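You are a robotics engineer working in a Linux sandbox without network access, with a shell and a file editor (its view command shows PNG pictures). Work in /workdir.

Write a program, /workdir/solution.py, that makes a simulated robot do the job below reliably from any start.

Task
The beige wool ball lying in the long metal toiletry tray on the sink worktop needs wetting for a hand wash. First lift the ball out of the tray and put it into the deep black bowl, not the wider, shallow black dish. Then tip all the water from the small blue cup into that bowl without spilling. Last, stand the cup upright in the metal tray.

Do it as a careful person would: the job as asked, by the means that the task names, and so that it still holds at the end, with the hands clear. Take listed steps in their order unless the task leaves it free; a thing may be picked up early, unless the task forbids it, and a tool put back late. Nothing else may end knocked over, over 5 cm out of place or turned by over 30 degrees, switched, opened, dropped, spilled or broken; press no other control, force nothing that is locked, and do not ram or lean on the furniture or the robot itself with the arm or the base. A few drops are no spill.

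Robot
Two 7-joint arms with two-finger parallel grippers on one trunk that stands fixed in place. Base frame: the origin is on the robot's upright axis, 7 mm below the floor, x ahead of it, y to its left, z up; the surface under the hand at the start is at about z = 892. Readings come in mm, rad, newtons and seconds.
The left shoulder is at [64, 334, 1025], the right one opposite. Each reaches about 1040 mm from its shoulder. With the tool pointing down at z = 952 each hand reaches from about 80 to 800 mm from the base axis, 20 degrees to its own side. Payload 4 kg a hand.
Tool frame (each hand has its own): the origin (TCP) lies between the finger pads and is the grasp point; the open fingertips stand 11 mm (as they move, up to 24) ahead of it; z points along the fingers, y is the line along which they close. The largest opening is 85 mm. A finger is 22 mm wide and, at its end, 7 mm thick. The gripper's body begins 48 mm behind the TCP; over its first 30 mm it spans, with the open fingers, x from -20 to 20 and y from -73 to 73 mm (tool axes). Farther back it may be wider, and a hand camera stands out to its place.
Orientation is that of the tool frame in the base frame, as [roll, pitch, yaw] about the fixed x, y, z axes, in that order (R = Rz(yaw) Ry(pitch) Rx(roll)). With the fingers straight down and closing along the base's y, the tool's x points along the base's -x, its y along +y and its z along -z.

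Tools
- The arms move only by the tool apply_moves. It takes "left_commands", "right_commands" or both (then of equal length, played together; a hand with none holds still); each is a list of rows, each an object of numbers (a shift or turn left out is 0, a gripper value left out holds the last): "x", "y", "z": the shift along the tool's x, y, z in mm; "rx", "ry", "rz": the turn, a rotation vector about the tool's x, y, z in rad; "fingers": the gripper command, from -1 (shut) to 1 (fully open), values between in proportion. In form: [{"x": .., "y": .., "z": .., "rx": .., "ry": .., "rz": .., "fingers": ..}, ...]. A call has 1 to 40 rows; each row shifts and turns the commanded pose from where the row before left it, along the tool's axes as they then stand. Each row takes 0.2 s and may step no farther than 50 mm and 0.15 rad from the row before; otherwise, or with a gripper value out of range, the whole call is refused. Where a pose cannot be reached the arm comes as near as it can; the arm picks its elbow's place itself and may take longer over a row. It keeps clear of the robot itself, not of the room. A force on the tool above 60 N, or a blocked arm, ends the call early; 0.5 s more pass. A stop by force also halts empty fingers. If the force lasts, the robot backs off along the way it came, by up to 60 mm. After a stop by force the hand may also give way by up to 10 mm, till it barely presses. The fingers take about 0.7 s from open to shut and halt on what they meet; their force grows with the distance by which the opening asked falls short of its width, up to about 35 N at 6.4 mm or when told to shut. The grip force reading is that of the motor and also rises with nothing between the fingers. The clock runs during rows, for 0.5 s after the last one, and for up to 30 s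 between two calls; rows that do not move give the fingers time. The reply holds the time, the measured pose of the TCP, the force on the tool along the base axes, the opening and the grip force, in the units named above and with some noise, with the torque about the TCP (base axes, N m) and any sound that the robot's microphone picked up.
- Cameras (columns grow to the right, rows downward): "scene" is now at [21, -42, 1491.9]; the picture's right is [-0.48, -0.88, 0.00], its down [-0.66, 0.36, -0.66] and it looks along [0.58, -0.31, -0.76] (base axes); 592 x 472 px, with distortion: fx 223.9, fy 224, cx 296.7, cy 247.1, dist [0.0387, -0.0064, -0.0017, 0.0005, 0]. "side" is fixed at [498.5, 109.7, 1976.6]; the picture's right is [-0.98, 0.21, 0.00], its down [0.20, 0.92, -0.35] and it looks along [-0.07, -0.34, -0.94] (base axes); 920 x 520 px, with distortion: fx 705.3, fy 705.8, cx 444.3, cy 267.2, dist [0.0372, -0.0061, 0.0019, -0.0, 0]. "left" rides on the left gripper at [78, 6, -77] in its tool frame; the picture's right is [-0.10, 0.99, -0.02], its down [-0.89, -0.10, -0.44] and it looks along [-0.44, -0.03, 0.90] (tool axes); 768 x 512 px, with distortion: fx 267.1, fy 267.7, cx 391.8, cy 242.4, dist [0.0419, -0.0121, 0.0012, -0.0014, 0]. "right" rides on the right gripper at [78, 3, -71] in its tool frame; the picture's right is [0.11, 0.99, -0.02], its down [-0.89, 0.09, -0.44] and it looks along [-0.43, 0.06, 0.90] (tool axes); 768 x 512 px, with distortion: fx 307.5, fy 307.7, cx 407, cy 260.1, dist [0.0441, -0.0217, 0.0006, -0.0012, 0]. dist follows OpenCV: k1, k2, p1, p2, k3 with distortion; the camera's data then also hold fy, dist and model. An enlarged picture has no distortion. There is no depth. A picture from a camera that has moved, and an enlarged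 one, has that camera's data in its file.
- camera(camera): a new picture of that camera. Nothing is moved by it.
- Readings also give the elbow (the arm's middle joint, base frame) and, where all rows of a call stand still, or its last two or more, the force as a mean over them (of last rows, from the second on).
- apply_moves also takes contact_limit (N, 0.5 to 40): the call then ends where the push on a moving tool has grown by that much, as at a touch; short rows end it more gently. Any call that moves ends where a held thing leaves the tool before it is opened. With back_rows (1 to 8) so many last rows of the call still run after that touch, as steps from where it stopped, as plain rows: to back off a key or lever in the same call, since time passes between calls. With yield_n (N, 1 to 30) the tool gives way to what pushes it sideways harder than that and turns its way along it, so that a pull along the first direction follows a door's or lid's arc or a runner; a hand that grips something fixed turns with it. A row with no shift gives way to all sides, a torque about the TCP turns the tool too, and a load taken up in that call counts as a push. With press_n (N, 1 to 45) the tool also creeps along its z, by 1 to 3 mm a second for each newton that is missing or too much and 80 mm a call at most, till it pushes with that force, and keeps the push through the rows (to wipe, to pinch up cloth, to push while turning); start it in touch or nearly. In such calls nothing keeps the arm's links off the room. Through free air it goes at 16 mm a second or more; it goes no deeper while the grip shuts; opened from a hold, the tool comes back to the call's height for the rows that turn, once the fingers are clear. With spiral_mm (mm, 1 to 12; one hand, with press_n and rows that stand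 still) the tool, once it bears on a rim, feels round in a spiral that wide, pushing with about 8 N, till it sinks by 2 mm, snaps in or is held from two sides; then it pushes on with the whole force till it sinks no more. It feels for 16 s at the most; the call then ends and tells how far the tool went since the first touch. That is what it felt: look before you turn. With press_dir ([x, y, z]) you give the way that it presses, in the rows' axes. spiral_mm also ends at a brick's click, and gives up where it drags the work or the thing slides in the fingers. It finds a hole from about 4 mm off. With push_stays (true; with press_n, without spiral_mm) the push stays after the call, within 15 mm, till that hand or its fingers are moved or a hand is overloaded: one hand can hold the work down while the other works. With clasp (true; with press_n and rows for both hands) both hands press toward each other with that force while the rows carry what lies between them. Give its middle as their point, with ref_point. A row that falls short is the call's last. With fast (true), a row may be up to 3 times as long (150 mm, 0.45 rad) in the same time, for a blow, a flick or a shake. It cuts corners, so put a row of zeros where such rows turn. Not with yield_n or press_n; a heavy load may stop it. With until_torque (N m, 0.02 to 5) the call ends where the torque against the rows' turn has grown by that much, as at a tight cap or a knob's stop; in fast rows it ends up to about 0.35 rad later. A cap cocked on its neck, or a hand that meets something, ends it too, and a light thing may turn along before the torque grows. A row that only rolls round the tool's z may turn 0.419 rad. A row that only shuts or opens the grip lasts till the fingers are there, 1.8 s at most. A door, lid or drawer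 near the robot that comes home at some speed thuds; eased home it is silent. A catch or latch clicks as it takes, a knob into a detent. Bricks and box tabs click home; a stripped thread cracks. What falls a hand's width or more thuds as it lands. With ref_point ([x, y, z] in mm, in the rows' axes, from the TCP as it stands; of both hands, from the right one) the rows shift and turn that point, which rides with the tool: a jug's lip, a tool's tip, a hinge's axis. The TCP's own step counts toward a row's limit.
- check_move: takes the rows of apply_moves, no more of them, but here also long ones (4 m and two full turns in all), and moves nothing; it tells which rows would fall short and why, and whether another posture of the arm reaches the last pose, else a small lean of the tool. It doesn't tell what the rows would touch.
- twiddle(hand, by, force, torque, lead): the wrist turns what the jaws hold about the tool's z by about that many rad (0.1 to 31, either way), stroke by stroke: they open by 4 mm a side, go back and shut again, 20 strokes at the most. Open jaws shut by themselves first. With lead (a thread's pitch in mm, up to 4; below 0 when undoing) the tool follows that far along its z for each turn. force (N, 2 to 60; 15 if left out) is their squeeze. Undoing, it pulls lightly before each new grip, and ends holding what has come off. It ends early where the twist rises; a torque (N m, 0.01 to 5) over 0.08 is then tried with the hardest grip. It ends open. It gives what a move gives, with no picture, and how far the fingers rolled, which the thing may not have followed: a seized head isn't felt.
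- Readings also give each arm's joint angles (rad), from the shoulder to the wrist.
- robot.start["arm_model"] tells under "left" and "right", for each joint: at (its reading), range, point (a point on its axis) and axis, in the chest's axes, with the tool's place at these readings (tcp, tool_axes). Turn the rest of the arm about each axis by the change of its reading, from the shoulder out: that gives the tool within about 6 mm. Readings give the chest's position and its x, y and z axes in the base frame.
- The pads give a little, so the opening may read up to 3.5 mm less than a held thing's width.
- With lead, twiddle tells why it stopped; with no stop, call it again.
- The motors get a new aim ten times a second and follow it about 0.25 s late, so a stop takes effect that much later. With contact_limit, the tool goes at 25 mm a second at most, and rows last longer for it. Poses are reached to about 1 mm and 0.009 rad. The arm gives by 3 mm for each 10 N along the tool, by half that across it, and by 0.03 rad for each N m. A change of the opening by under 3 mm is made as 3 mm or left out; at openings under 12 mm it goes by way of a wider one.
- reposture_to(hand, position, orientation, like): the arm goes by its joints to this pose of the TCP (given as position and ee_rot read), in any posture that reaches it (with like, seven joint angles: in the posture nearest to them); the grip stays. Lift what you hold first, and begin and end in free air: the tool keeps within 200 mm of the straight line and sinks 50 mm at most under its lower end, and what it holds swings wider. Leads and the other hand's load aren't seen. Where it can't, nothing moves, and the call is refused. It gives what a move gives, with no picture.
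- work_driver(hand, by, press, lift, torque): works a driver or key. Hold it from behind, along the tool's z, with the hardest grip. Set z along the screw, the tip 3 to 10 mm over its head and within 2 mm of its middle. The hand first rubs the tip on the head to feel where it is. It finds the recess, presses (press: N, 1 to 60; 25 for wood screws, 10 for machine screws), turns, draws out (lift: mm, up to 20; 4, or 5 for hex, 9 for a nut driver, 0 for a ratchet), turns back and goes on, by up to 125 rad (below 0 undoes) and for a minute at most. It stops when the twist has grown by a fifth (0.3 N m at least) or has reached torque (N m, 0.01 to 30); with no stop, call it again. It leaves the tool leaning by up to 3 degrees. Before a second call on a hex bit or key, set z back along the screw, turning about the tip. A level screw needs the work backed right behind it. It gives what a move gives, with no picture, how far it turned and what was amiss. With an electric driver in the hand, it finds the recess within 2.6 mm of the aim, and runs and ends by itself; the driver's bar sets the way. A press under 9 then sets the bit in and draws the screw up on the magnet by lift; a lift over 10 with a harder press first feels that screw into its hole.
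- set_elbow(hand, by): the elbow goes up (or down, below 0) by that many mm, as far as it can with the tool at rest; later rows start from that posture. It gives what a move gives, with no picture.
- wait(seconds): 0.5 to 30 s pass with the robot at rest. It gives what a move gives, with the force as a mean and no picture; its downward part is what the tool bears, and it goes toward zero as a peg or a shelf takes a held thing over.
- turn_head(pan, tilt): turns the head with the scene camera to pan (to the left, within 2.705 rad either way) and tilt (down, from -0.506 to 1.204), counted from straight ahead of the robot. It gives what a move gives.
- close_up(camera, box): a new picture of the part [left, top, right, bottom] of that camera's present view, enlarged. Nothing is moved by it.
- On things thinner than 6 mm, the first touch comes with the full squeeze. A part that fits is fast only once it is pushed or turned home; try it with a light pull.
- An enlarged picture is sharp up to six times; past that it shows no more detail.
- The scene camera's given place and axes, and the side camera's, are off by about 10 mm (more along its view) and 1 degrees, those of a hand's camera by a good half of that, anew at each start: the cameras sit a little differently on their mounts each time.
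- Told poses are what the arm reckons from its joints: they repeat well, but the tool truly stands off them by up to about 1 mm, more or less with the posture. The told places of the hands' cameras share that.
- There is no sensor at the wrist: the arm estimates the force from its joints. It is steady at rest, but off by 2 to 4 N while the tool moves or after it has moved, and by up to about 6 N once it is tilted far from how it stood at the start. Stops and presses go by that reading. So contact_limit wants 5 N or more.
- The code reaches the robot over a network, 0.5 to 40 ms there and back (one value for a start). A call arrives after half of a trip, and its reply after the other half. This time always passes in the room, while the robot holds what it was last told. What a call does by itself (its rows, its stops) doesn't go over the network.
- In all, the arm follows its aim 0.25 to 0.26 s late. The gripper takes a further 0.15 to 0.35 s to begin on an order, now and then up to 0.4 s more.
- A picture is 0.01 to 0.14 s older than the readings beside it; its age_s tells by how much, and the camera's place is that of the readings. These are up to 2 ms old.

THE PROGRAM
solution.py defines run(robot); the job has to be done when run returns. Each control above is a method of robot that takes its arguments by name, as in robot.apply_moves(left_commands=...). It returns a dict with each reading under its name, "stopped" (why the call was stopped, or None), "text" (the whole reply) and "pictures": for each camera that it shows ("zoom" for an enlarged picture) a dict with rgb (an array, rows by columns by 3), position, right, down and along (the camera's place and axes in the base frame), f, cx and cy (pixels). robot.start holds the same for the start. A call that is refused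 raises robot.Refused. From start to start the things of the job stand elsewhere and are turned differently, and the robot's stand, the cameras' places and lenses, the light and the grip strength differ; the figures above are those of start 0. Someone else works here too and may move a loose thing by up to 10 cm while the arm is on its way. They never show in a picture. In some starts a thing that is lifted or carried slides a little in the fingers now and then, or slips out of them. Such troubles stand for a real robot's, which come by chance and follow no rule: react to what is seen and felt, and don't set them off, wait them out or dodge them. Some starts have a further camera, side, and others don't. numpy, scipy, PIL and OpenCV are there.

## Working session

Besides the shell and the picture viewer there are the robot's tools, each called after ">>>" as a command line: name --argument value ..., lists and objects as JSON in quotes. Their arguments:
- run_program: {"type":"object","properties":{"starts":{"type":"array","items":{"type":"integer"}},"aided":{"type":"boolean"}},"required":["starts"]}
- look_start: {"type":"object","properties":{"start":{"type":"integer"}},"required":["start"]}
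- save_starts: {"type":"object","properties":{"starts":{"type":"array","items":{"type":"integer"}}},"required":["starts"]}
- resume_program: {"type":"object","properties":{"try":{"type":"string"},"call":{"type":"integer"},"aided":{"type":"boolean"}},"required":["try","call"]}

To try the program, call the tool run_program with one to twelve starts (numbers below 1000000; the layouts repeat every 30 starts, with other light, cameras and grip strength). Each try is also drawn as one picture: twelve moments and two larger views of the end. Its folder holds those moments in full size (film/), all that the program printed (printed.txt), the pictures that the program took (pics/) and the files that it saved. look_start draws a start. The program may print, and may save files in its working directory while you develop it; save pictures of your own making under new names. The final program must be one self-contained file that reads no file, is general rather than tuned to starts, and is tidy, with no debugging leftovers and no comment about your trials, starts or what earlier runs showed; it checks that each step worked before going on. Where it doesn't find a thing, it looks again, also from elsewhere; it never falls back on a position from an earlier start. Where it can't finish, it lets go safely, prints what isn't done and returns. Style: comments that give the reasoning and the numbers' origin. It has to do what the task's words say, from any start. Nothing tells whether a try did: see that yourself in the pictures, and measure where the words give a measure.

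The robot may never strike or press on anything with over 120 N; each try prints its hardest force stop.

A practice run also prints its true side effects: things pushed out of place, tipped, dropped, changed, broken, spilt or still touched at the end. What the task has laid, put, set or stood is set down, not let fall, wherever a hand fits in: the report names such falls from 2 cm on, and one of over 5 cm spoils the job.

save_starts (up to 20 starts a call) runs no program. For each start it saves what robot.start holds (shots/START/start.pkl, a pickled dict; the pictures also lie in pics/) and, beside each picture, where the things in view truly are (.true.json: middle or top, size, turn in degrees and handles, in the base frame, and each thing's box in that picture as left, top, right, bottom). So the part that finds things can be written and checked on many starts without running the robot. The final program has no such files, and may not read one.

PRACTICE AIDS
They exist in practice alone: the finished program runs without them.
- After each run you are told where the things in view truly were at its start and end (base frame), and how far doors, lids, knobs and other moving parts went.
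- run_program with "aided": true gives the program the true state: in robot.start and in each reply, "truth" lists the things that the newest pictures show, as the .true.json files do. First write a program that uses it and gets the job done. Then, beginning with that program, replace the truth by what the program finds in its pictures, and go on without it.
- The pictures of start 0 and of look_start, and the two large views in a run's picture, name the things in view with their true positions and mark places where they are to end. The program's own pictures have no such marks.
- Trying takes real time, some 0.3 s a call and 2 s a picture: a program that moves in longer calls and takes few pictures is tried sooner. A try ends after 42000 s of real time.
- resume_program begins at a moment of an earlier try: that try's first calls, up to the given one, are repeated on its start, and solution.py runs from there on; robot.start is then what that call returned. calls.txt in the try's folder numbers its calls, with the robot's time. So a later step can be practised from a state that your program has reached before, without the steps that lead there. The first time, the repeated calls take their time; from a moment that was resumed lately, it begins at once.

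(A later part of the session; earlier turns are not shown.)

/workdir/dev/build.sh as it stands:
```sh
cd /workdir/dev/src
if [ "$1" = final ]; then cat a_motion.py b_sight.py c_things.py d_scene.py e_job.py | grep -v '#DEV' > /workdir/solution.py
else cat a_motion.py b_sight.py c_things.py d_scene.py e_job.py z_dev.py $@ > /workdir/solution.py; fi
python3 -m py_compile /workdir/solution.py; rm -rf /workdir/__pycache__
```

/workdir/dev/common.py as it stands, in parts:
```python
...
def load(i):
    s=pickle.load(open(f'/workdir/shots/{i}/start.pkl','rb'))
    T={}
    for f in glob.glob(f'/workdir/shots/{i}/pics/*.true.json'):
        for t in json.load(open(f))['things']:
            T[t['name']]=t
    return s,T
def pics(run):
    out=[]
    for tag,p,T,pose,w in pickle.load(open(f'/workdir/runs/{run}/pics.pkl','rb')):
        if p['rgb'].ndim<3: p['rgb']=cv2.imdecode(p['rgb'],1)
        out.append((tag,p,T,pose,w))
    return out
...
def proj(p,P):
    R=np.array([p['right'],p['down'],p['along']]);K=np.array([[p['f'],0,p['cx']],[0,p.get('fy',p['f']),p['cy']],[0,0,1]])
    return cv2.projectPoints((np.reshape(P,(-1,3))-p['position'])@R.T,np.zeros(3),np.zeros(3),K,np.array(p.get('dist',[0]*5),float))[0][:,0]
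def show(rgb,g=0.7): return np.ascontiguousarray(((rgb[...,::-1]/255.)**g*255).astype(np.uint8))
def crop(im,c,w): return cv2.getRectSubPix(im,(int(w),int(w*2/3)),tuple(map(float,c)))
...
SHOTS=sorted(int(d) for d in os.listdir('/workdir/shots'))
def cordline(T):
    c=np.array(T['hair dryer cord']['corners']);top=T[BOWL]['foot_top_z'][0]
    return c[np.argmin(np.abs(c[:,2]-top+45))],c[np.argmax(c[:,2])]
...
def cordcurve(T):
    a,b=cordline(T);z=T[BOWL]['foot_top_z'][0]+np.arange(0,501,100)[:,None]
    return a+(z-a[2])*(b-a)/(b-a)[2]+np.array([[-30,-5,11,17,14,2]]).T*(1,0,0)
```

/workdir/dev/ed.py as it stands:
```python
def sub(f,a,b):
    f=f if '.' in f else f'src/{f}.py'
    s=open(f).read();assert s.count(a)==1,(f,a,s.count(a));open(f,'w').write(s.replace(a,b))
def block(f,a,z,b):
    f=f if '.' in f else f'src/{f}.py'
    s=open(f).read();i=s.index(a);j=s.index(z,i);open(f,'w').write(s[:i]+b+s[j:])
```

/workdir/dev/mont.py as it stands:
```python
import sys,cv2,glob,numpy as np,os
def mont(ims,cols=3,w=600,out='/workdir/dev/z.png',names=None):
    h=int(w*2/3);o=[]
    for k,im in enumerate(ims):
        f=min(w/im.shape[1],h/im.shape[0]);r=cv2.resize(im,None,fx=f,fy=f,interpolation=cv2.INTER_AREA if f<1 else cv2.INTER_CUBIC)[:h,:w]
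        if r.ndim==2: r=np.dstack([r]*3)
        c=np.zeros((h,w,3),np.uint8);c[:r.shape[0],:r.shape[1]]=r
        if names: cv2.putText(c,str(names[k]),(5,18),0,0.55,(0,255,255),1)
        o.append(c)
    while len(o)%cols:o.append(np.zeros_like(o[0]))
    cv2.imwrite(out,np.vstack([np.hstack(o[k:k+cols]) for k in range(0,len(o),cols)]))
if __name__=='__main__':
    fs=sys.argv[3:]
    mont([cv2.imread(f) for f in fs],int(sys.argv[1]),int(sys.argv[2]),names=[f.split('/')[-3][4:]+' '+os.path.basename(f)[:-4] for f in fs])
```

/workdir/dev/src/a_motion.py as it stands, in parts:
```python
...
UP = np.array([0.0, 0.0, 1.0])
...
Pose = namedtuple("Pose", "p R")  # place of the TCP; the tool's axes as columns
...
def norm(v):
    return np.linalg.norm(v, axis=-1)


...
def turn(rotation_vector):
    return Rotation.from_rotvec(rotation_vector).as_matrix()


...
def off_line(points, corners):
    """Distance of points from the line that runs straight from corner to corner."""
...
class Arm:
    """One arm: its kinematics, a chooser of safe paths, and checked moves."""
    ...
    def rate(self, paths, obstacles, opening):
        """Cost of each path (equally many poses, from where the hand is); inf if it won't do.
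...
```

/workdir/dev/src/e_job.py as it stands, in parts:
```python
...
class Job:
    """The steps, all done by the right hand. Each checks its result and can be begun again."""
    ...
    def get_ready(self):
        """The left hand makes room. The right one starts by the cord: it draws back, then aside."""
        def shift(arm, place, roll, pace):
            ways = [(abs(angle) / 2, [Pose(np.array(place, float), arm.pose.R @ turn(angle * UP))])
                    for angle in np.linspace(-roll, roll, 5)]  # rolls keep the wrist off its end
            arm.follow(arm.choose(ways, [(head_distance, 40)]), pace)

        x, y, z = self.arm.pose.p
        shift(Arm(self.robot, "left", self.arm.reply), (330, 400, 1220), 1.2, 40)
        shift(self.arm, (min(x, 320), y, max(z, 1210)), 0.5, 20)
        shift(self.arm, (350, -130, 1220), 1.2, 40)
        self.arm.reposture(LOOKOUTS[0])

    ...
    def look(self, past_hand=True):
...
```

View /workdir/dev/z.png

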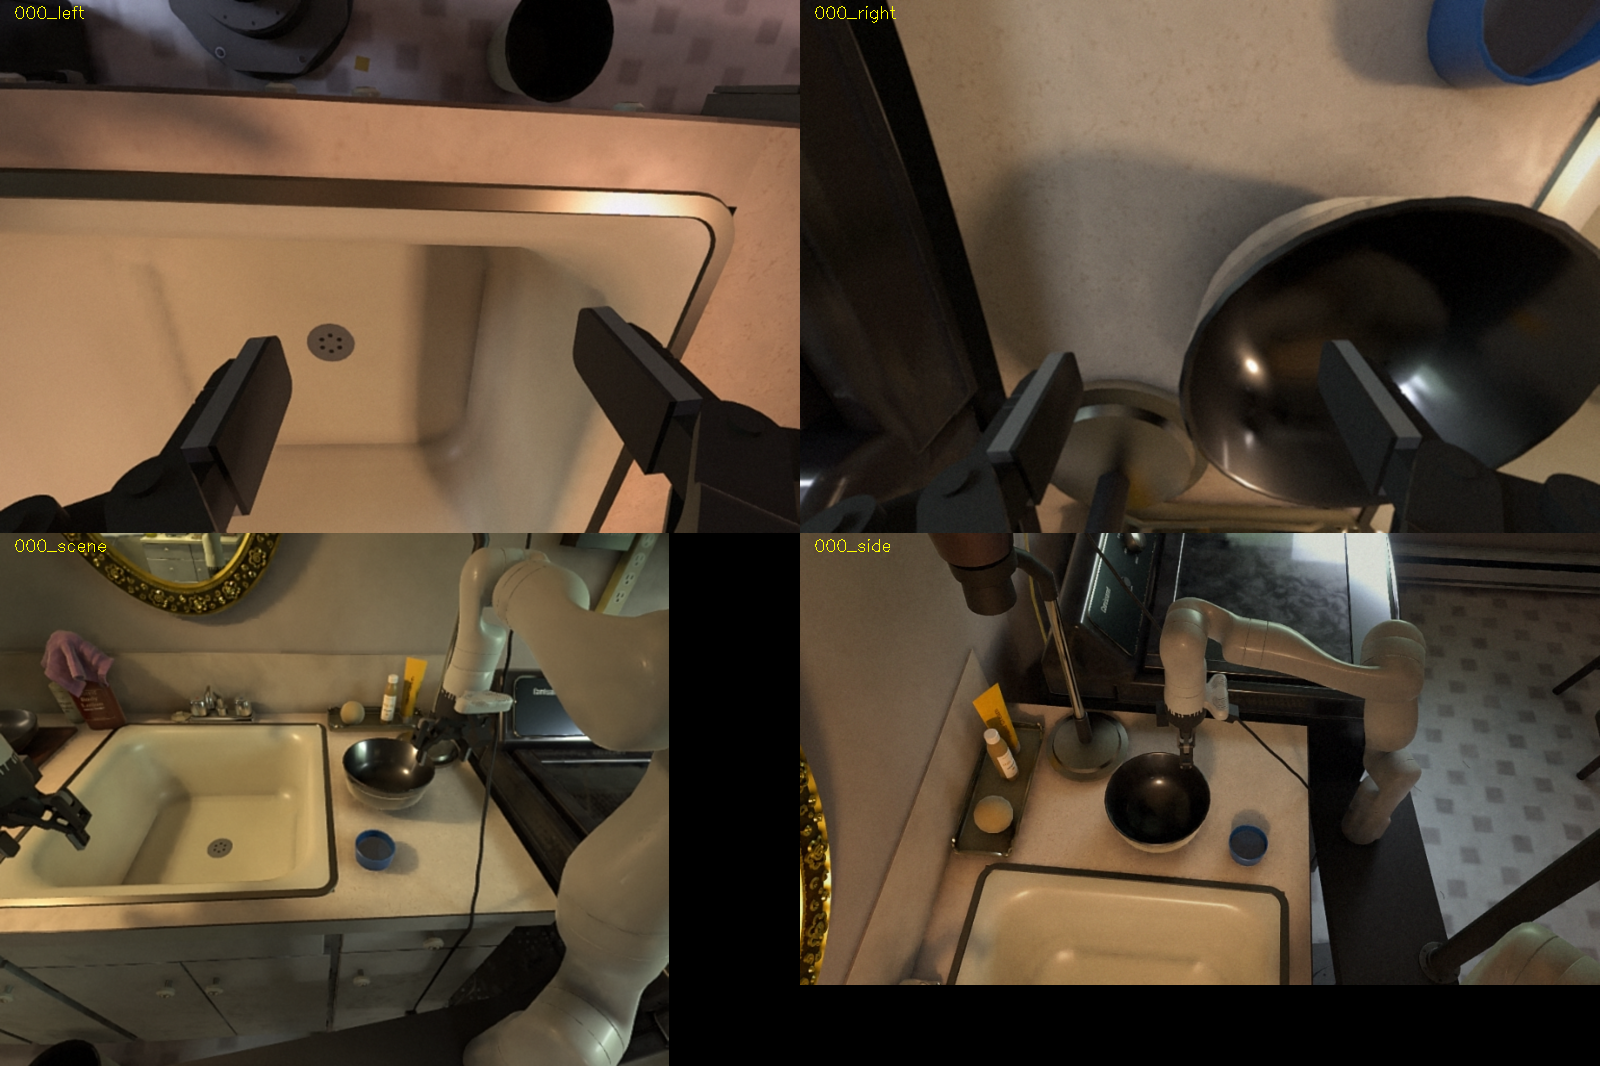

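```bash
cd /workdir/dev && cat fk.sh; ls; cat > c10.py <<'E'
from t import *
for run in sorted(os.listdir('/workdir/runs')):
    s=int(run[9:])
    if run[:3]<'022' or not os.path.exists(f'/workdir/runs/{run}/pics.pkl'): continue
    D=pickle.load(open(f'/workdir/runs/{run}/pics.pkl','rb'));T=D[-1][2]
    ref=s if s in SHOTS else s%30
    S,T0=load(ref)
    if 'hair dryer cord' not in T: continue
    a,b=cordline(T);a0,b0=cordline(T0)
    if norm(a-a0)>8 or norm(b-b0)>8 or S['right_position'][0]>450 or s%30==9: print(run,ref,np.round(S['right_position']),a-a0,b-b0,[(t['centre'],t['yaw']) for t in (T0.get('hair dryer'),T.get('hair dryer')) if t])
E
python3 c10.py; python3 mont.py 2 800 ../runs/027_start9/film/0[0123]*.png
```

```text
export OMP_NUM_THREADS=1; (python3 fake2.py 1 3 6 10 12 15 18 0 2 4 > /tmp/a.txt 2>&1 & python3 fake2.py 5 7 8 9 11 13 14 16 17 19 > /tmp/b.txt 2>&1; wait); cat /tmp/a.txt /tmp/b.txt | awk -F'|' -v c="$1" '{n=split(c,k,","); s=substr($1,1,4); for(i=1;i<=n;i++) s=s "|" $k[i]; print s}'
adj_test.py
ball_test.py
bias_test.py
bowl_test.py
build.sh
c1.py
c2.py
c9.py
calib_test.py
common.py
common2.py
cord_test.py
cordlog.py
cords.pkl
d1.py
d2.py
d3.py
d4.py
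drops.py
e1.py
ed.py
fake.py
fake2.py
find_test.py
finger_test.py
fk.sh
h1.py
hand_test.py
kin.py
m_right0.png
m_right1.png
m_scene0.png
m_scene1.png
m_side0.png
m_side1.png
mont.py
old
pt.sh
ref.pkl
ref2.pkl
ref3.pkl
ref_test.py
scene_test.py
src
surv.pkl
t.py
tr1.py
tr10.py
tr11.py
tr12.py
tr2.py
tr3.py
tr4.py
tr5.py
tr6.py
tr7.py
tr8.py
tr9.py
track_test.py
tray_test.py
var.py
w.py
z.png
z1.png
022_start158 158 [ 499. -335. 1129.] [-2.  0. -8.] [-1.  1.  0.] [([760.0, -228.0, 1592.0], 168.0)]
022_start39 39 [ 374. -335. 1129.] [ -2.  -4. -27.] [0. 1. 1.] []
022_start63 63 [ 498. -336. 1130.] [ 0. -2. -1.] [0. 0. 0.] []
023_start6 6 [ 374. -336. 1129.] [-22.  83. -10.] [-105.  113.    0.] []
024_start72 72 [ 499. -335. 1129.] [0. 0. 0.] [-1.  0.  0.] []
025_start12 12 [ 499. -336. 1129.] [0. 0. 0.] [-1.  0.  0.] []
025_start6 6 [ 374. -336. 1129.] [-17.  23. -19.] [-101.   96.    7.] []
027_start9 9 [ 499. -335. 1129.] [-8. 40. -6.] [-71.  91.   5.] []
```

View /workdir/dev/z.png

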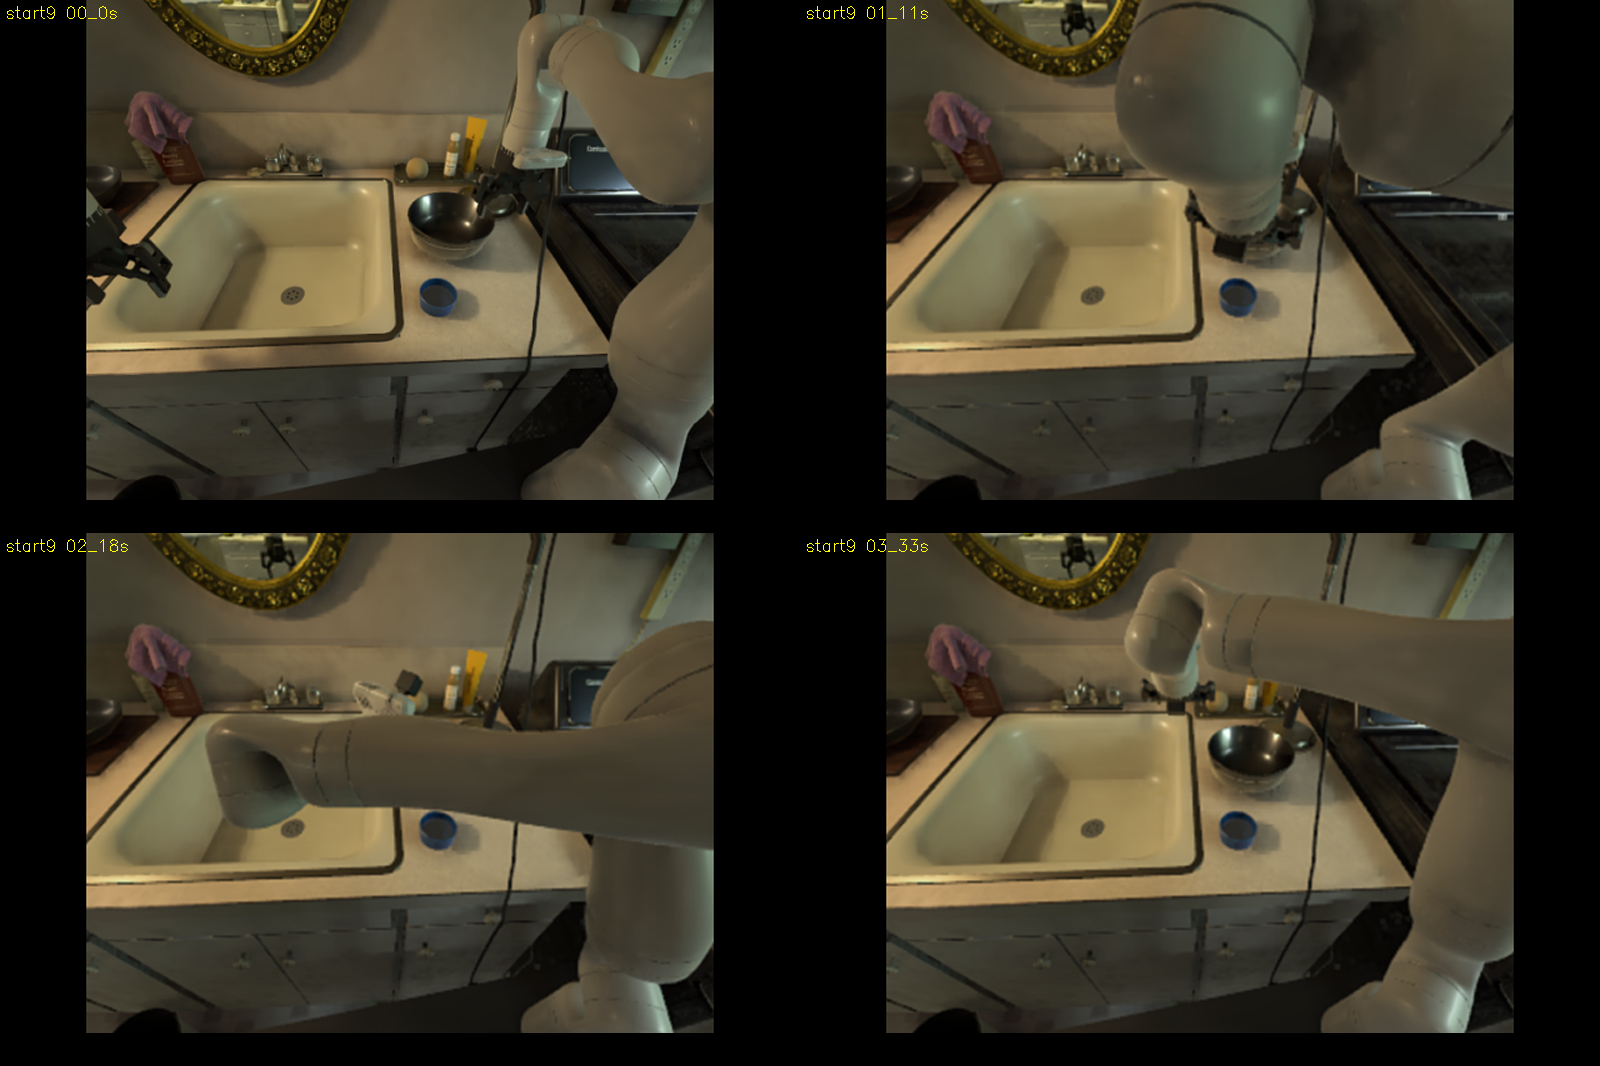

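>>> save_starts --starts '[129,159,189,219,249,279,188,218,248,278,308,338,122,152,182,212,186,216,246,276]'

```text
shots/129: start.pkl, pics/000_scene.true.json, pics/000_right.true.json, pics/000_left.true.json, pics/000_side.true.json
shots/159: start.pkl, pics/000_scene.true.json, pics/000_right.true.json, pics/000_left.true.json, pics/000_side.true.json
shots/189: start.pkl, pics/000_scene.true.json, pics/000_right.true.json, pics/000_left.true.json, pics/000_side.true.json
shots/219: start.pkl, pics/000_scene.true.json, pics/000_right.true.json, pics/000_left.true.json, pics/000_side.true.json
shots/249: start.pkl, pics/000_scene.true.json, pics/000_right.true.json, pics/000_left.true.json, pics/000_side.true.json
shots/279: start.pkl, pics/000_scene.true.json, pics/000_right.true.json, pics/000_left.true.json, pics/000_side.true.json
shots/188: start.pkl, pics/000_scene.true.json, pics/000_right.true.json, pics/000_left.true.json, pics/000_side.true.json
shots/218: start.pkl, pics/000_scene.true.json, pics/000_right.true.json, pics/000_left.true.json, pics/000_side.true.json
shots/248: start.pkl, pics/000_scene.true.json, pics/000_right.true.json, pics/000_left.true.json, pics/000_side.true.json
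shots/278: start.pkl, pics/000_scene.true.json, pics/000_right.true.json, pics/000_left.true.json, pics/000_side.true.json
shots/308: start.pkl, pics/000_scene.true.json, pics/000_right.true.json, pics/000_left.true.json, pics/000_side.true.json
shots/338: start.pkl, pics/000_scene.true.json, pics/000_right.true.json, pics/000_left.true.json, pics/000_side.true.json
shots/122: start.pkl, pics/000_scene.true.json, pics/000_right.true.json, pics/000_left.true.json, pics/000_side.true.json
shots/152: start.pkl, pics/000_scene.true.json, pics/000_right.true.json, pics/000_left.true.json, pics/000_side.true.json
shots/182: start.pkl, pics/000_scene.true.json, pics/000_right.true.json, pics/000_left.true.json, pics/000_side.true.json
shots/212: start.pkl, pics/000_scene.true.json, pics/000_right.true.json, pics/000_left.true.json, pics/000_side.true.json
shots/186: start.pkl, pics/000_scene.true.json, pics/000_right.true.json, pics/000_left.true.json, pics/000_side.true.json
shots/216: start.pkl, pics/000_scene.true.json, pics/000_right.true.json, pics/000_left.true.json, pics/000_side.true.json
shots/246: start.pkl, pics/000_scene.true.json, pics/000_right.true.json, pics/000_left.true.json, pics/000_side.true.json
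shots/276: start.pkl, pics/000_scene.true.json, pics/000_right.true.json, pics/000_left.true.json, pics/000_side.true.json
```

```bash
cd /workdir/dev && cat fake2.py; python3 - <<'E'
from common import *
print([(s,round(load(s)[0]['right_position'][0])) for s in SHOTS if load(s)[0]['right_position'][0]>380])
E
```

```text
from fake import *
src=''.join(open(f'src/{n}.py').read() for n in ('a_motion','b_sight','c_things','d_scene','e_job','z_dev'))
g=make(src);globals().update({k:v for k,v in g.items() if k not in('load','__name__')})
A=g['Arm']
class Arm2(A):
    def __init__(s,r,h,reply=None): A.__init__(s,r,h,reply or r.start)
    grips=property(lambda s:bool(s.robot.held))
g['Arm']=Arm2
def true(T,n):
    t=T[n];c=t['centre'];s=t['size'];z=t['foot_top_z'][0]
    if n==BALL: return np.array([c[0],c[1],T[BOWL]['foot_top_z'][0]+3.5,s[0]/2])
    if n==TRAY: return np.array([c[0],c[1],z,s[1],(t['yaw']+90)%180])
    return np.array([c[0],c[1],z,np.mean(s[:2])/2])
def take_in(s,v):
    for c in (Cup,Bowl,Ball,Tray): setattr(s,c.NAME,c(true(R.T,NAMES[c.NAME]),[]))
    s.top=s.bowl.foot[2];s.cord=cordcurve(R.T)+(0,CE,0)
def track(s,t,v,reach=0): t.numbers=true(R.T,NAMES[t.NAME])
def check_hold(s):
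    if s.load is s.scene.cup: s.looks_of_cup.append(len(s.looks_of_cup));s.load.numbers[:3]=0
Scene.take_in=take_in;Scene.track=track;Scene.adjust=lambda s:0;Job.look=lambda *a,**k:None;Job.check_hold=check_hold
Thing.fitted=classmethod(lambda c,v,n,*a,**k:c(n,[]));Thing.checked=lambda s,b=0:s
_f=A.follow
def follow(s,path,pace=40,touch=None):
    if touch==6: _f(s,[shifted(path[0],up=15)],pace);return True
    return _f(s,path,pace,touch)
A.follow=follow

_c=A.choose
def choose(s,options,obs,opening=85):
    p=_c(s,options,obs,opening)
    if len(obs)>1 and len(p) in (5,6,29):
        s.rate([p],obs+[(lambda q:off_line(q,cordcurve(R.T)),1),(lambda q:np.where((np.arange(q.shape[1])>20)&(q[...,0]>150),q[...,2]-R.T[BOWL]['foot_top_z'][0],1e3),1)],opening);r=s.debug[0][:,0]
        OUT.append(f"h{heading_of(p[2].R[:,2]):4.0f} n{LOG[-1].split()[3]:>6} b{r[0]:3.0f} t{r[1]:3.0f} c{r[-2]:3.0f} z{r[-1]:3.0f} p{s.debug[1][0]:.2f}"+(str(INFO[tuple(p[4].p)]) if len(p)>20 else ''))
    return p
A.choose=choose
CE=float(os.environ.get('CE',0))
if __name__=='__main__':
    for i in map(int,sys.argv[1:]):
        R=Fake(g,i);LOG.clear();OUT=[];g['print']=lambda *a:a[0].startswith('The job') or OUT.append(a[0]);run(R);print('%3d'%i,' | '.join(OUT))
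[(9, 499), (12, 499), (63, 498), (72, 499), (102, 499), (129, 499), (158, 499), (159, 499), (279, 499)]
```

```bash
cd /workdir/dev && cat fake.py; cat > c11.py <<'E'
from t import *
ims=[];N=[]
for s in (9,129,159,279,158,63):
    S,T=load(s);print(s,T['hair dryer cord']['corners'][1:],S['right_joint angles'])
    for c in ('scene','side'):
        p=S['pictures'][c];px=proj(p,np.array(S['right_position'])+(-20,0,100))[0]
        ims.append(crop(show(p['rgb']),px,200 if c=='scene' else 330));N.append(s)
mont(ims,4,480,names=N)
print(np.array(S['arm_model']['right']['range']))
E
python3 c11.py
```

```text
import sys,copy,time
from common import *
def make(src):
    g={};exec(compile(src,'sol','exec'),g);return g
class Fake:
    fake=True
    class Refused(Exception):pass
    def __init__(s,g,i,shift=None):
        s.g=g;st,s.T=load(i);s.start=st;st['truth']=copy.deepcopy(list(s.T.values()));st['pictures']={c:None for c in ('right','left','scene','side')}
        for n,d in (shift or {}).items(): s.T[n]['centre']=list(np.add(s.T[n]['centre'],d))
        s.A={h:g['Arm'](s,h) for h in ('left','right')};s.q={h:np.array([st[h+'_joint angles']]) for h in s.A};s.P={h:s.A[h].pose for h in s.A};s.w=85.;s.t=0;s.held=None
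    def reply(s):
        r={'stopped':None,'time':round(s.t,1),'text':''}
        for h,a in s.A.items():
            t=a.forward(s.q[h])[0];r[h+'_position']=t.p[0];r[h+'_ee_rot']=s.g['Rotation'].from_matrix(t.R[0]).as_euler('xyz');r[h+'_joint angles']=s.q[h][0];r[h+'_width']=s.w;r[h+'_finger_force']=0;r[h+'_contact_force']=[0,0,0]
            s.P[h]=s.g['Pose'](t.p[0],t.R[0])
        if s.held: s.T[s.held[0]]['centre']=list(s.P['right'].p+s.P['right'].R@s.held[1])
        return r
    def apply_moves(s,left_commands=None,right_commands=None,**k):
        h,rows=('left',left_commands) if left_commands else ('right',right_commands)
        P=s.P[h]
        for r in rows:
            P=s.g['Pose'](P.p+P.R@[r.get(a,0) for a in 'xyz'],P.R@s.g['turn']([r.get('r'+a,0) for a in 'xyz']))
            s.q[h]=s.A[h].inverse(s.q[h],P,3);s.t+=.2
            if 'fingers' in r:
                s.w=(r['fingers']+1)*42.5;s.held=None
                for n in ('wool dryer ball','detergent cup'):
                    rel=P.R.T@(s.T[n]['centre']-P.p)
                    if np.linalg.norm(rel)<20 and s.w<s.T[n]['size'][1]:
                        s.held=(n,rel)
                        if 'cup' in n:s.w=s.T[n]['size'][1]
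        s.t+=.5
        return s.reply()
    def reposture_to(s,hand,position,orientation,like): s.q[hand]=np.array([like]);return s.reply()
    def set_elbow(s,hand,by):
        a=s.A[hand];q=s.q[hand]
        for k in range(8):
            c=a.inverse(q+np.array([[0,0,d,0,0,0,0] for d in (0,-.15,.15)]),s.P[hand],5);i=a.forward(c)[1][:,3,2].argmax();q=c[[i]]
            if i==0:break
        s.q[hand]=q;return s.reply()
    def camera(s,camera): return {'truth':copy.deepcopy(list(s.T.values())),'pictures':{camera:None}}
if __name__=='__main__':
    g=make(open('src/a_motion.py').read()+open('src/aided2.py').read())
    for i in map(int,sys.argv[1:]):
        print('== start',i);t=time.time();g['run'](Fake(g,i));print('cpu %.1f'%(time.time()-t))
9 [[655.0, -467.0, 1542.0], [222.0, -299.0, 941.0], [222.0, -310.0, 435.0]] [0.408, 0.326, 0.641, 1.248, -0.194, 1.628, -2.946]
129 [[655.0, -467.0, 1542.0], [222.0, -299.0, 941.0], [222.0, -310.0, 435.0]] [0.408, 0.326, 0.641, 1.248, -0.194, 1.628, -2.946]
159 [[655.0, -467.0, 1542.0], [222.0, -299.0, 941.0], [222.0, -310.0, 435.0]] [0.41, 0.326, 0.641, 1.248, -0.192, 1.628, -2.946]
279 [[655.0, -467.0, 1542.0], [222.0, -299.0, 941.0], [222.0, -310.0, 435.0]] [0.41, 0.326, 0.641, 1.248, -0.194, 1.628, -2.946]
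158 [[706.0, -327.0, 1507.0], [262.0, -272.0, 928.0], [258.0, -277.0, 444.0]] [0.682, 0.436, 1.162, 1.258, -0.401, 1.689, -2.749]
63 [[712.0, -426.0, 1472.0], [279.0, -361.0, 899.0], [281.0, -368.0, 419.0]] [0.667, 0.421, 1.122, 1.258, -0.38, 1.682, -2.768]
[[-3.05  3.05]
 [-2.2   2.2 ]
 [-3.05  3.05]
 [ 0.03  2.53]
 [-3.05  3.05]
 [-2.04  2.04]
 [-3.05  3.05]]
```

View /workdir/dev/z.png

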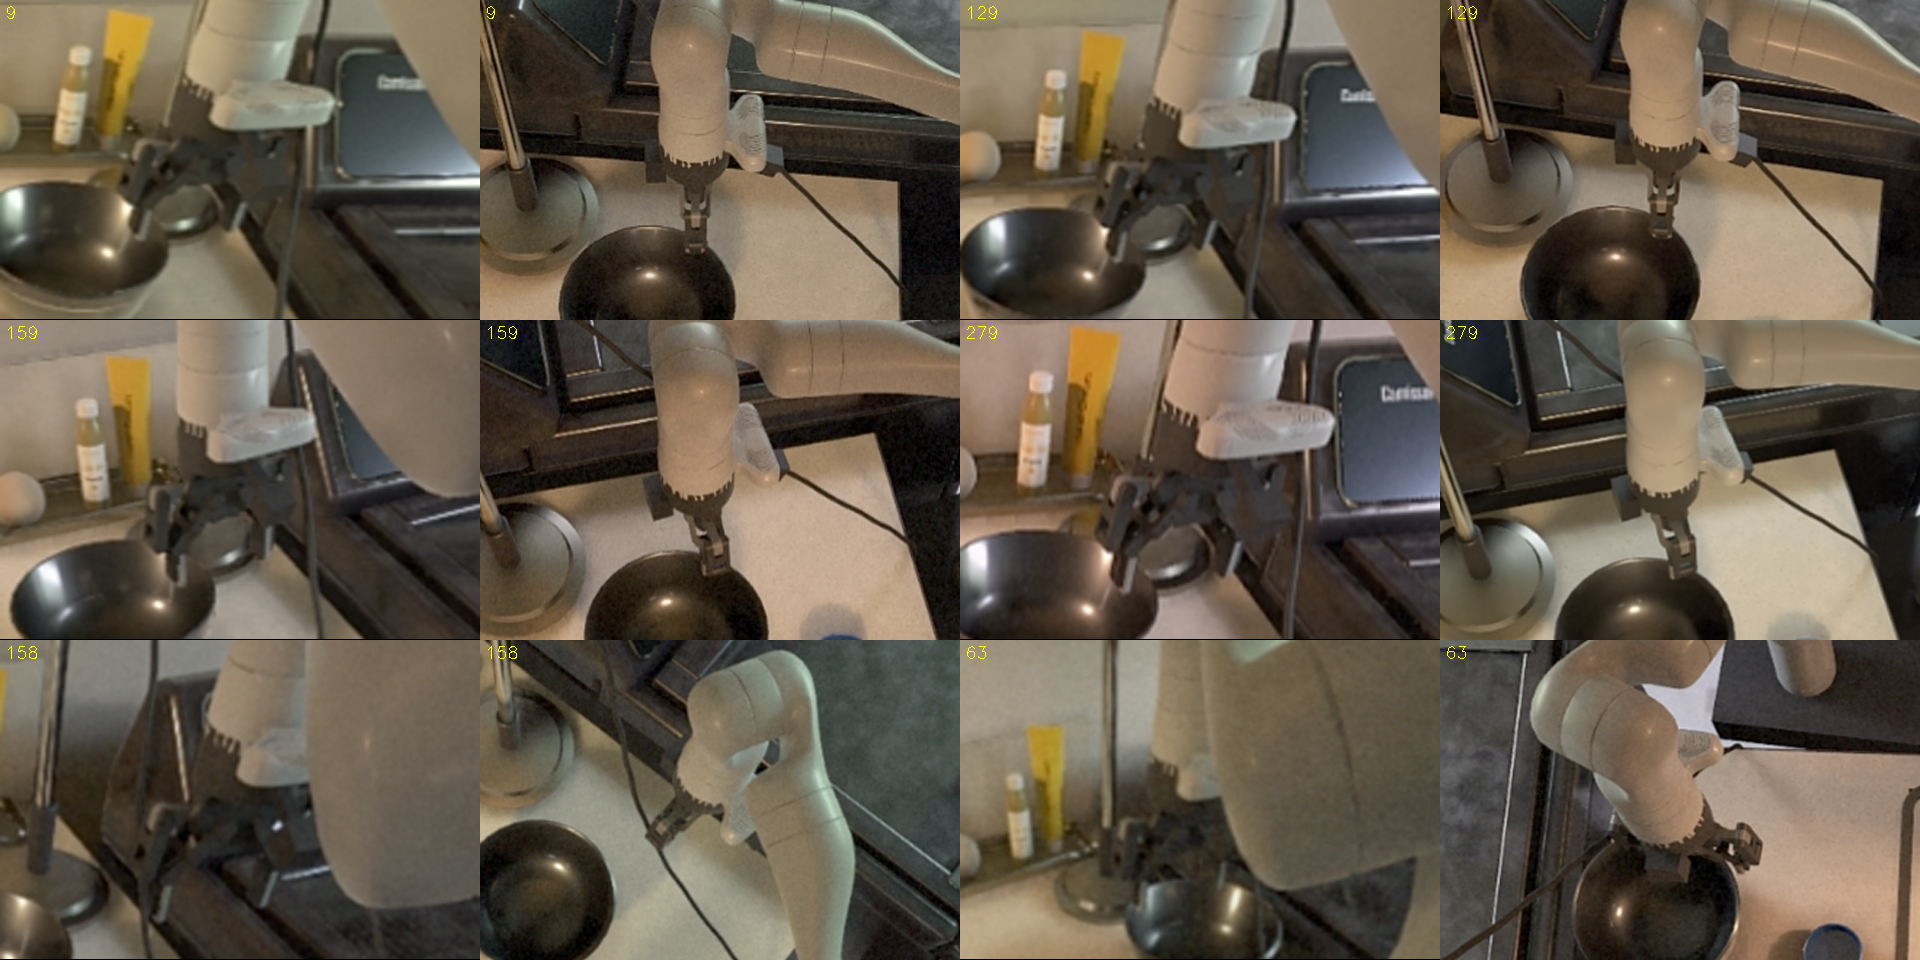

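```bash
cd /workdir/dev && cat > c12.py <<'E'
from t import *
class R: pass
for s in (9,158,63,12,39,6,0,17):
    S,T=load(s);r=R();r.start=S;A=Arm(r,'right',S);p,Rm=A.pose
    C=cordcurve(load(s%30 if s!=39 else 9)[1]);obs=[(lambda q:off_line(q,C),10)]
    for name,pts in (('back',[(min(p[0],320),p[1],max(1210,p[2]))]),('side',[p+(0,45,0)]),('side+back',[p+(0,45,0),(min(p[0],320),p[1]+45,max(1210,p[2]))])):
        A.rate([[Pose(np.array(q,float),Rm@turn(a*UP*(k+1)/len(pts))) for k,q in enumerate(pts)] for a in (-.5,-.25,0,.25,.5)],obs,85)
        print(s,name,'room',A.debug[0][0].round(),'play',A.debug[1],'miss',A.debug[2].round(1))
E
python3 c12.py; cat src/survey_only.py
```

```text
9 back room [-8. -8. -8. -8. -8.] play [0.15 0.08 0.   0.   0.  ] miss [0.  0.  0.  2.  9.8]
9 side room [18. 20. 23. 26. 28.] play [0.16 0.13 0.   0.   0.  ] miss [0.  0.  0.  0.1 0.6]
9 side+back room [15. 11. 11. 11. 10.] play [0.14 0.   0.   0.   0.  ] miss [ 0.   0.   0.2  8.5 19.8]
158 back room [-10. -12. -10.  -8.  -7.] play [0.12 0.   0.   0.   0.  ] miss [ 0.   0.2  0.9  5.5 27.4]
158 side room [-16. -16. -16. -16. -16.] play [0.35 0.32 0.21 0.   0.  ] miss [0.  0.  0.  0.  0.2]
158 side+back room [-16. -16. -16. -16. -16.] play [0.01 0.   0.   0.   0.  ] miss [0.  0.5 3.  2.  0.3]
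63 back room [-8. -7. -7. -6. -5.] play [0.16 0.   0.   0.   0.  ] miss [ 0.   0.1  0.6  5.1 13.1]
63 side room [ -9. -10. -12. -13. -13.] play [0.34 0.3  0.19 0.   0.  ] miss [0.  0.  0.  0.  0.3]
63 side+back room [-7. -8. -9. -9. -9.] play [0.03 0.   0.   0.   0.  ] miss [ 0.   0.3  2.6 30.8  0.4]
12 back room [ 3.  4.  2.  0. -0.] play [0.15 0.   0.   0.   0.  ] miss [ 0.   0.1  0.7  5.3 13.3]
12 side room [29. 27. 26. 25. 24.] play [0.33 0.3  0.19 0.   0.  ] miss [0.  0.  0.  0.  0.3]
12 side+back room [32. 31. 30. 29. 28.] play [0.03 0.   0.   0.   0.  ] miss [ 0.   0.3  2.7 22.2  0.4]
39 back room [13. 14. 14. 15. 16.] play [0.18 0.16 0.14 0.11 0.07] miss [0. 0. 0. 0. 0.]
39 side room [-10.  -7.  -9. -11.  -6.] play [0.39 0.38 0.35 0.24 0.07] miss [0. 0. 0. 0. 0.]
39 side+back room [-7. -6. -7. -8. -8.] play [0.16 0.14 0.11 0.08 0.04] miss [0. 0. 0. 0. 0.]
6 back room [73. 72. 70. 69. 68.] play [0.18 0.16 0.14 0.11 0.08] miss [0. 0. 0. 0. 0.]
6 side room [49. 58. 58. 57. 55.] play [0.39 0.39 0.36 0.23 0.06] miss [0. 0. 0. 0. 0.]
6 side+back room [58. 61. 60. 58. 57.] play [0.17 0.15 0.12 0.09 0.04] miss [0. 0. 0. 0. 0.]
0 back room [113. 121. 129. 131. 132.] play [0.   0.02 0.05 0.06 0.06] miss [5.2 0.  0.  0.  0. ]
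0 side room [127. 129. 130. 131. 133.] play [0.04 0.06 0.06 0.07 0.07] miss [0. 0. 0. 0. 0.]
0 side+back room [129. 130. 131. 132. 133.] play [0.04 0.06 0.07 0.07 0.07] miss [0. 0. 0. 0. 0.]
17 back room [114. 113. 111. 110. 108.] play [0.18 0.18 0.18 0.   0.  ] miss [0. 0. 0. 0. 0.]
17 side room [ 90.  98. 108. 110. 108.] play [0.18 0.18 0.08 0.   0.  ] miss [0.  0.  0.  0.  0.5]
17 side+back room [ 98. 103. 108. 111. 110.] play [0.18 0.18 0.08 0.   0.  ] miss [0.  0.  0.  0.  0.3]


Job.move_ball=Job.pour=Job.stand_cup=Job.step_back=lambda s:None
```

```bash
cd /workdir/dev && cat > e1.py <<'E'
from ed import *
sub('e_job','''        shift(self.arm, (min(x, 320), y''','''        if x > 420:  # here the cord may run down beside the wrist, and a knuckle would hook it
            y += 35  # what the knuckles stand out beyond the wrist
            shift(self.arm, (x, y, z), 0.5, 20)
        shift(self.arm, (min(x, 320), y''')
E
python3 e1.py; cat > src/ready_only.py <<'E'


Job.move_ball=Job.pour=Job.stand_cup=Job.step_back=lambda s:None
def one(s): s.robot.wait(seconds=2);s.look()
Job.survey=one
E
bash build.sh ready_only.py
```

```text
(no output)
```

>>> run_program --starts '[9,158,63,69,99]' --aided true

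```text
start 9: the program ran to its end; ended at 17 s after 7 calls; force stops 0; side effects: none; picture: runs/029_start9/film.png
truly, at the start (base frame, mm): wool dryer ball middle [885.0, -240.0, 1033.0], turned -24.0 degrees; black bowl middle [555.0, -244.0, 1038.0], turned 173.0 degrees; detergent cup middle [378.0, -170.0, 1009.0], turned 104.0 degrees; silver tray middle [887.0, -321.0, 1002.0], turned 173.0 degrees; hair dryer cord middle [356.0, -352.0, 1019.0]; hair dryer stand middle [717.0, -390.0, 1300.0], turned 173.0 degrees; hair drawer middle [469.0, -290.0, 850.0], slid to 0.0 (shut 0.0, open 404.0); hair oil bottle middle [875.0, -352.0, 1074.0], turned -117.0 degrees; hand cream tube middle [882.0, -418.0, 1096.0], turned -132.0 degrees
truly, at the end (base frame, mm): wool dryer ball middle [885.0, -240.0, 1033.0], turned -24.0 degrees; black bowl middle [555.0, -244.0, 1038.0], turned 173.0 degrees; detergent cup middle [378.0, -170.0, 1009.0], turned 104.0 degrees; silver tray middle [887.0, -321.0, 1002.0], turned 173.0 degrees; hair dryer cord middle [356.0, -352.0, 1019.0]; hair drawer middle [469.0, -290.0, 850.0], slid to 0.0 (shut 0.0, open 404.0)
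truly, parts that move: hair drawer slides from 0 (shut) to 404 (open) mm: 0 at the start, 0 to 0 on the way, 0 at the end
The job is done.

start 158: the program ran to its end; ended at 16 s after 7 calls; force stops 0; side effects: none; picture: runs/029_start158/film.png
truly, at the start (base frame, mm): wool dryer ball middle [873.0, -67.0, 1013.0], turned 66.0 degrees; black bowl middle [563.0, -138.0, 1018.0], turned -174.0 degrees; detergent cup middle [347.0, -124.0, 989.0], turned 165.0 degrees; silver tray middle [896.0, -143.0, 982.0], turned -173.0 degrees; hair dryer cord middle [409.0, -282.0, 999.0]; hair dryer stand middle [749.0, -241.0, 1273.0], turned -174.0 degrees; hair drawer middle [491.0, -201.0, 835.0], slid to 0.0 (shut 0.0, open 393.0); hair oil bottle middle [891.0, -175.0, 1054.0], turned -103.0 degrees; hand cream tube middle [914.0, -236.0, 1079.0], turned -118.0 degrees; faucet spout middle [806.0, 329.0, 1080.0], turned to 0.0 degrees (shut -40.0, open 40.0)
truly, at the end (base frame, mm): wool dryer ball middle [873.0, -67.0, 1013.0], turned 66.0 degrees; black bowl middle [563.0, -138.0, 1018.0], turned -174.0 degrees; detergent cup middle [347.0, -124.0, 989.0], turned 165.0 degrees; silver tray middle [896.0, -143.0, 982.0], turned -173.0 degrees; hair dryer cord middle [365.0, -265.0, 976.0]; hair drawer middle [491.0, -201.0, 835.0], slid to 0.0 (shut 0.0, open 393.0)
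truly, parts that move: hair drawer slides from 0 (shut) to 393 (open) mm: 0 at the start, 0 to 0 on the way, 0 at the end; faucet spout turns from -40 (shut) to 40 (open) degrees: 0 at the start, 0 to 0 on the way, 0 at the end
The job is done.

start 63: the program ran to its end; ended at 15 s after 7 calls; force stops 0; side effects: none; picture: runs/029_start63/film.png
truly, at the start (base frame, mm): wool dryer ball middle [899.0, -170.0, 988.0], turned 29.0 degrees; black bowl middle [539.0, -401.0, 993.0], turned 171.0 degrees; detergent cup middle [553.0, -196.0, 965.0], turned -2.0 degrees; silver tray middle [901.0, -246.0, 958.0], turned -175.0 degrees; hair dryer cord middle [410.0, -387.0, 975.0]; hair dryer stand middle [757.0, -343.0, 1242.0], turned -175.0 degrees; hair drawer middle [506.0, -298.0, 814.0], slid to 0.0 (shut 0.0, open 384.0); hair oil bottle middle [896.0, -277.0, 1027.0], turned -105.0 degrees; hand cream tube middle [916.0, -337.0, 1055.0], turned -120.0 degrees
truly, at the end (base frame, mm): wool dryer ball middle [899.0, -170.0, 988.0], turned 29.0 degrees; black bowl middle [539.0, -401.0, 993.0], turned 171.0 degrees; detergent cup middle [553.0, -196.0, 965.0], turned -2.0 degrees; silver tray middle [901.0, -246.0, 958.0], turned -175.0 degrees; hair dryer cord middle [413.0, -382.0, 974.0]
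truly, parts that move: hair drawer slides from 0 (shut) to 384 (open) mm: 0 at the start, 0 to 0 on the way, 0 at the end
The job is done.

start 69: the program ran to its end; ended at 22 s after 6 calls; force stops 0; side effects: none; picture: runs/029_start69/film.png
truly, at the start (base frame, mm): wool dryer ball middle [885.0, -240.0, 1033.0], turned -24.0 degrees; black bowl middle [555.0, -244.0, 1038.0], turned 173.0 degrees; detergent cup middle [378.0, -170.0, 1009.0], turned 104.0 degrees; silver tray middle [887.0, -321.0, 1002.0], turned 173.0 degrees; hair dryer cord middle [358.0, -313.0, 1029.0]; hair drawer middle [469.0, -290.0, 850.0], slid to 0.0 (shut 0.0, open 404.0); hair dryer stand middle [717.0, -390.0, 1300.0], turned 173.0 degrees
truly, at the end (base frame, mm): wool dryer ball middle [885.0, -240.0, 1033.0], turned -24.0 degrees; black bowl middle [555.0, -244.0, 1038.0], turned 173.0 degrees; detergent cup middle [378.0, -170.0, 1009.0], turned 104.0 degrees; silver tray middle [887.0, -321.0, 1002.0], turned 173.0 degrees; hair dryer cord middle [353.0, -333.0, 1018.0]; hair drawer middle [469.0, -290.0, 850.0], slid to 0.0 (shut 0.0, open 404.0)
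truly, parts that move: hair drawer slides from 0 (shut) to 404 (open) mm: 0 at the start, 0 to 0 on the way, 0 at the end
The job is done.

start 99: the program ran to its end; ended at 18 s after 6 calls; force stops 0; side effects: none; picture: runs/029_start99/film.png
truly, at the start (base frame, mm): wool dryer ball middle [885.0, -240.0, 1033.0], turned -24.0 degrees; black bowl middle [555.0, -244.0, 1038.0], turned 173.0 degrees; detergent cup middle [378.0, -170.0, 1009.0], turned 104.0 degrees; silver tray middle [887.0, -321.0, 1002.0], turned 173.0 degrees; hair dryer cord middle [349.0, -379.0, 1018.0]; hair drawer middle [469.0, -290.0, 850.0], slid to 0.0 (shut 0.0, open 404.0); hair dryer stand middle [717.0, -390.0, 1300.0], turned 173.0 degrees
truly, at the end (base frame, mm): wool dryer ball middle [885.0, -240.0, 1033.0], turned -24.0 degrees; black bowl middle [555.0, -244.0, 1038.0], turned 173.0 degrees; detergent cup middle [378.0, -170.0, 1009.0], turned 104.0 degrees; silver tray middle [887.0, -321.0, 1002.0], turned 173.0 degrees; hair dryer cord middle [351.0, -374.0, 1016.0]; hair drawer middle [469.0, -290.0, 850.0], slid to 0.0 (shut 0.0, open 404.0)
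truly, parts that move: hair drawer slides from 0 (shut) to 404 (open) mm: 0 at the start, 0 to 0 on the way, 0 at the end
The job is done.
```

```bash
cd /workdir/dev && python3 c10.py | tail -5
```

```text
029_start158 158 [ 499. -335. 1129.] [-15.   9. -15.] [-79.  56.   8.] []
029_start63 63 [ 498. -336. 1130.] [ 0. -2.  0.] [0. 0. 0.] []
029_start69 69 [ 374. -335. 1130.] [-3. -5. -5.] [-3.  2.  0.] []
029_start9 9 [ 499. -335. 1129.] [0. 0. 0.] [0. 0. 0.] []
029_start99 99 [ 374. -335. 1129.] [-2. -4. -2.] [0. 1. 0.] []
```

```bash
cd /workdir/dev && cat > e1.py <<'E'
from ed import *
block('e_job','        if x > 420:','        shift(self.arm, (min(x, 320), y','''        if x > 420:
            # So far ahead the cord passes beside the hand, and a knuckle would hook it. Rising
            # sheds it from a finger; a step of the knuckle's width frees the wrist's right side.
            shift(self.arm, (x, y, 1210), 0.5, 20)
            y += 35
            shift(self.arm, (x, y, 1210), 0.5, 20)
''')
E
python3 e1.py; bash build.sh ready_only.py
```

```text
(no output)
```

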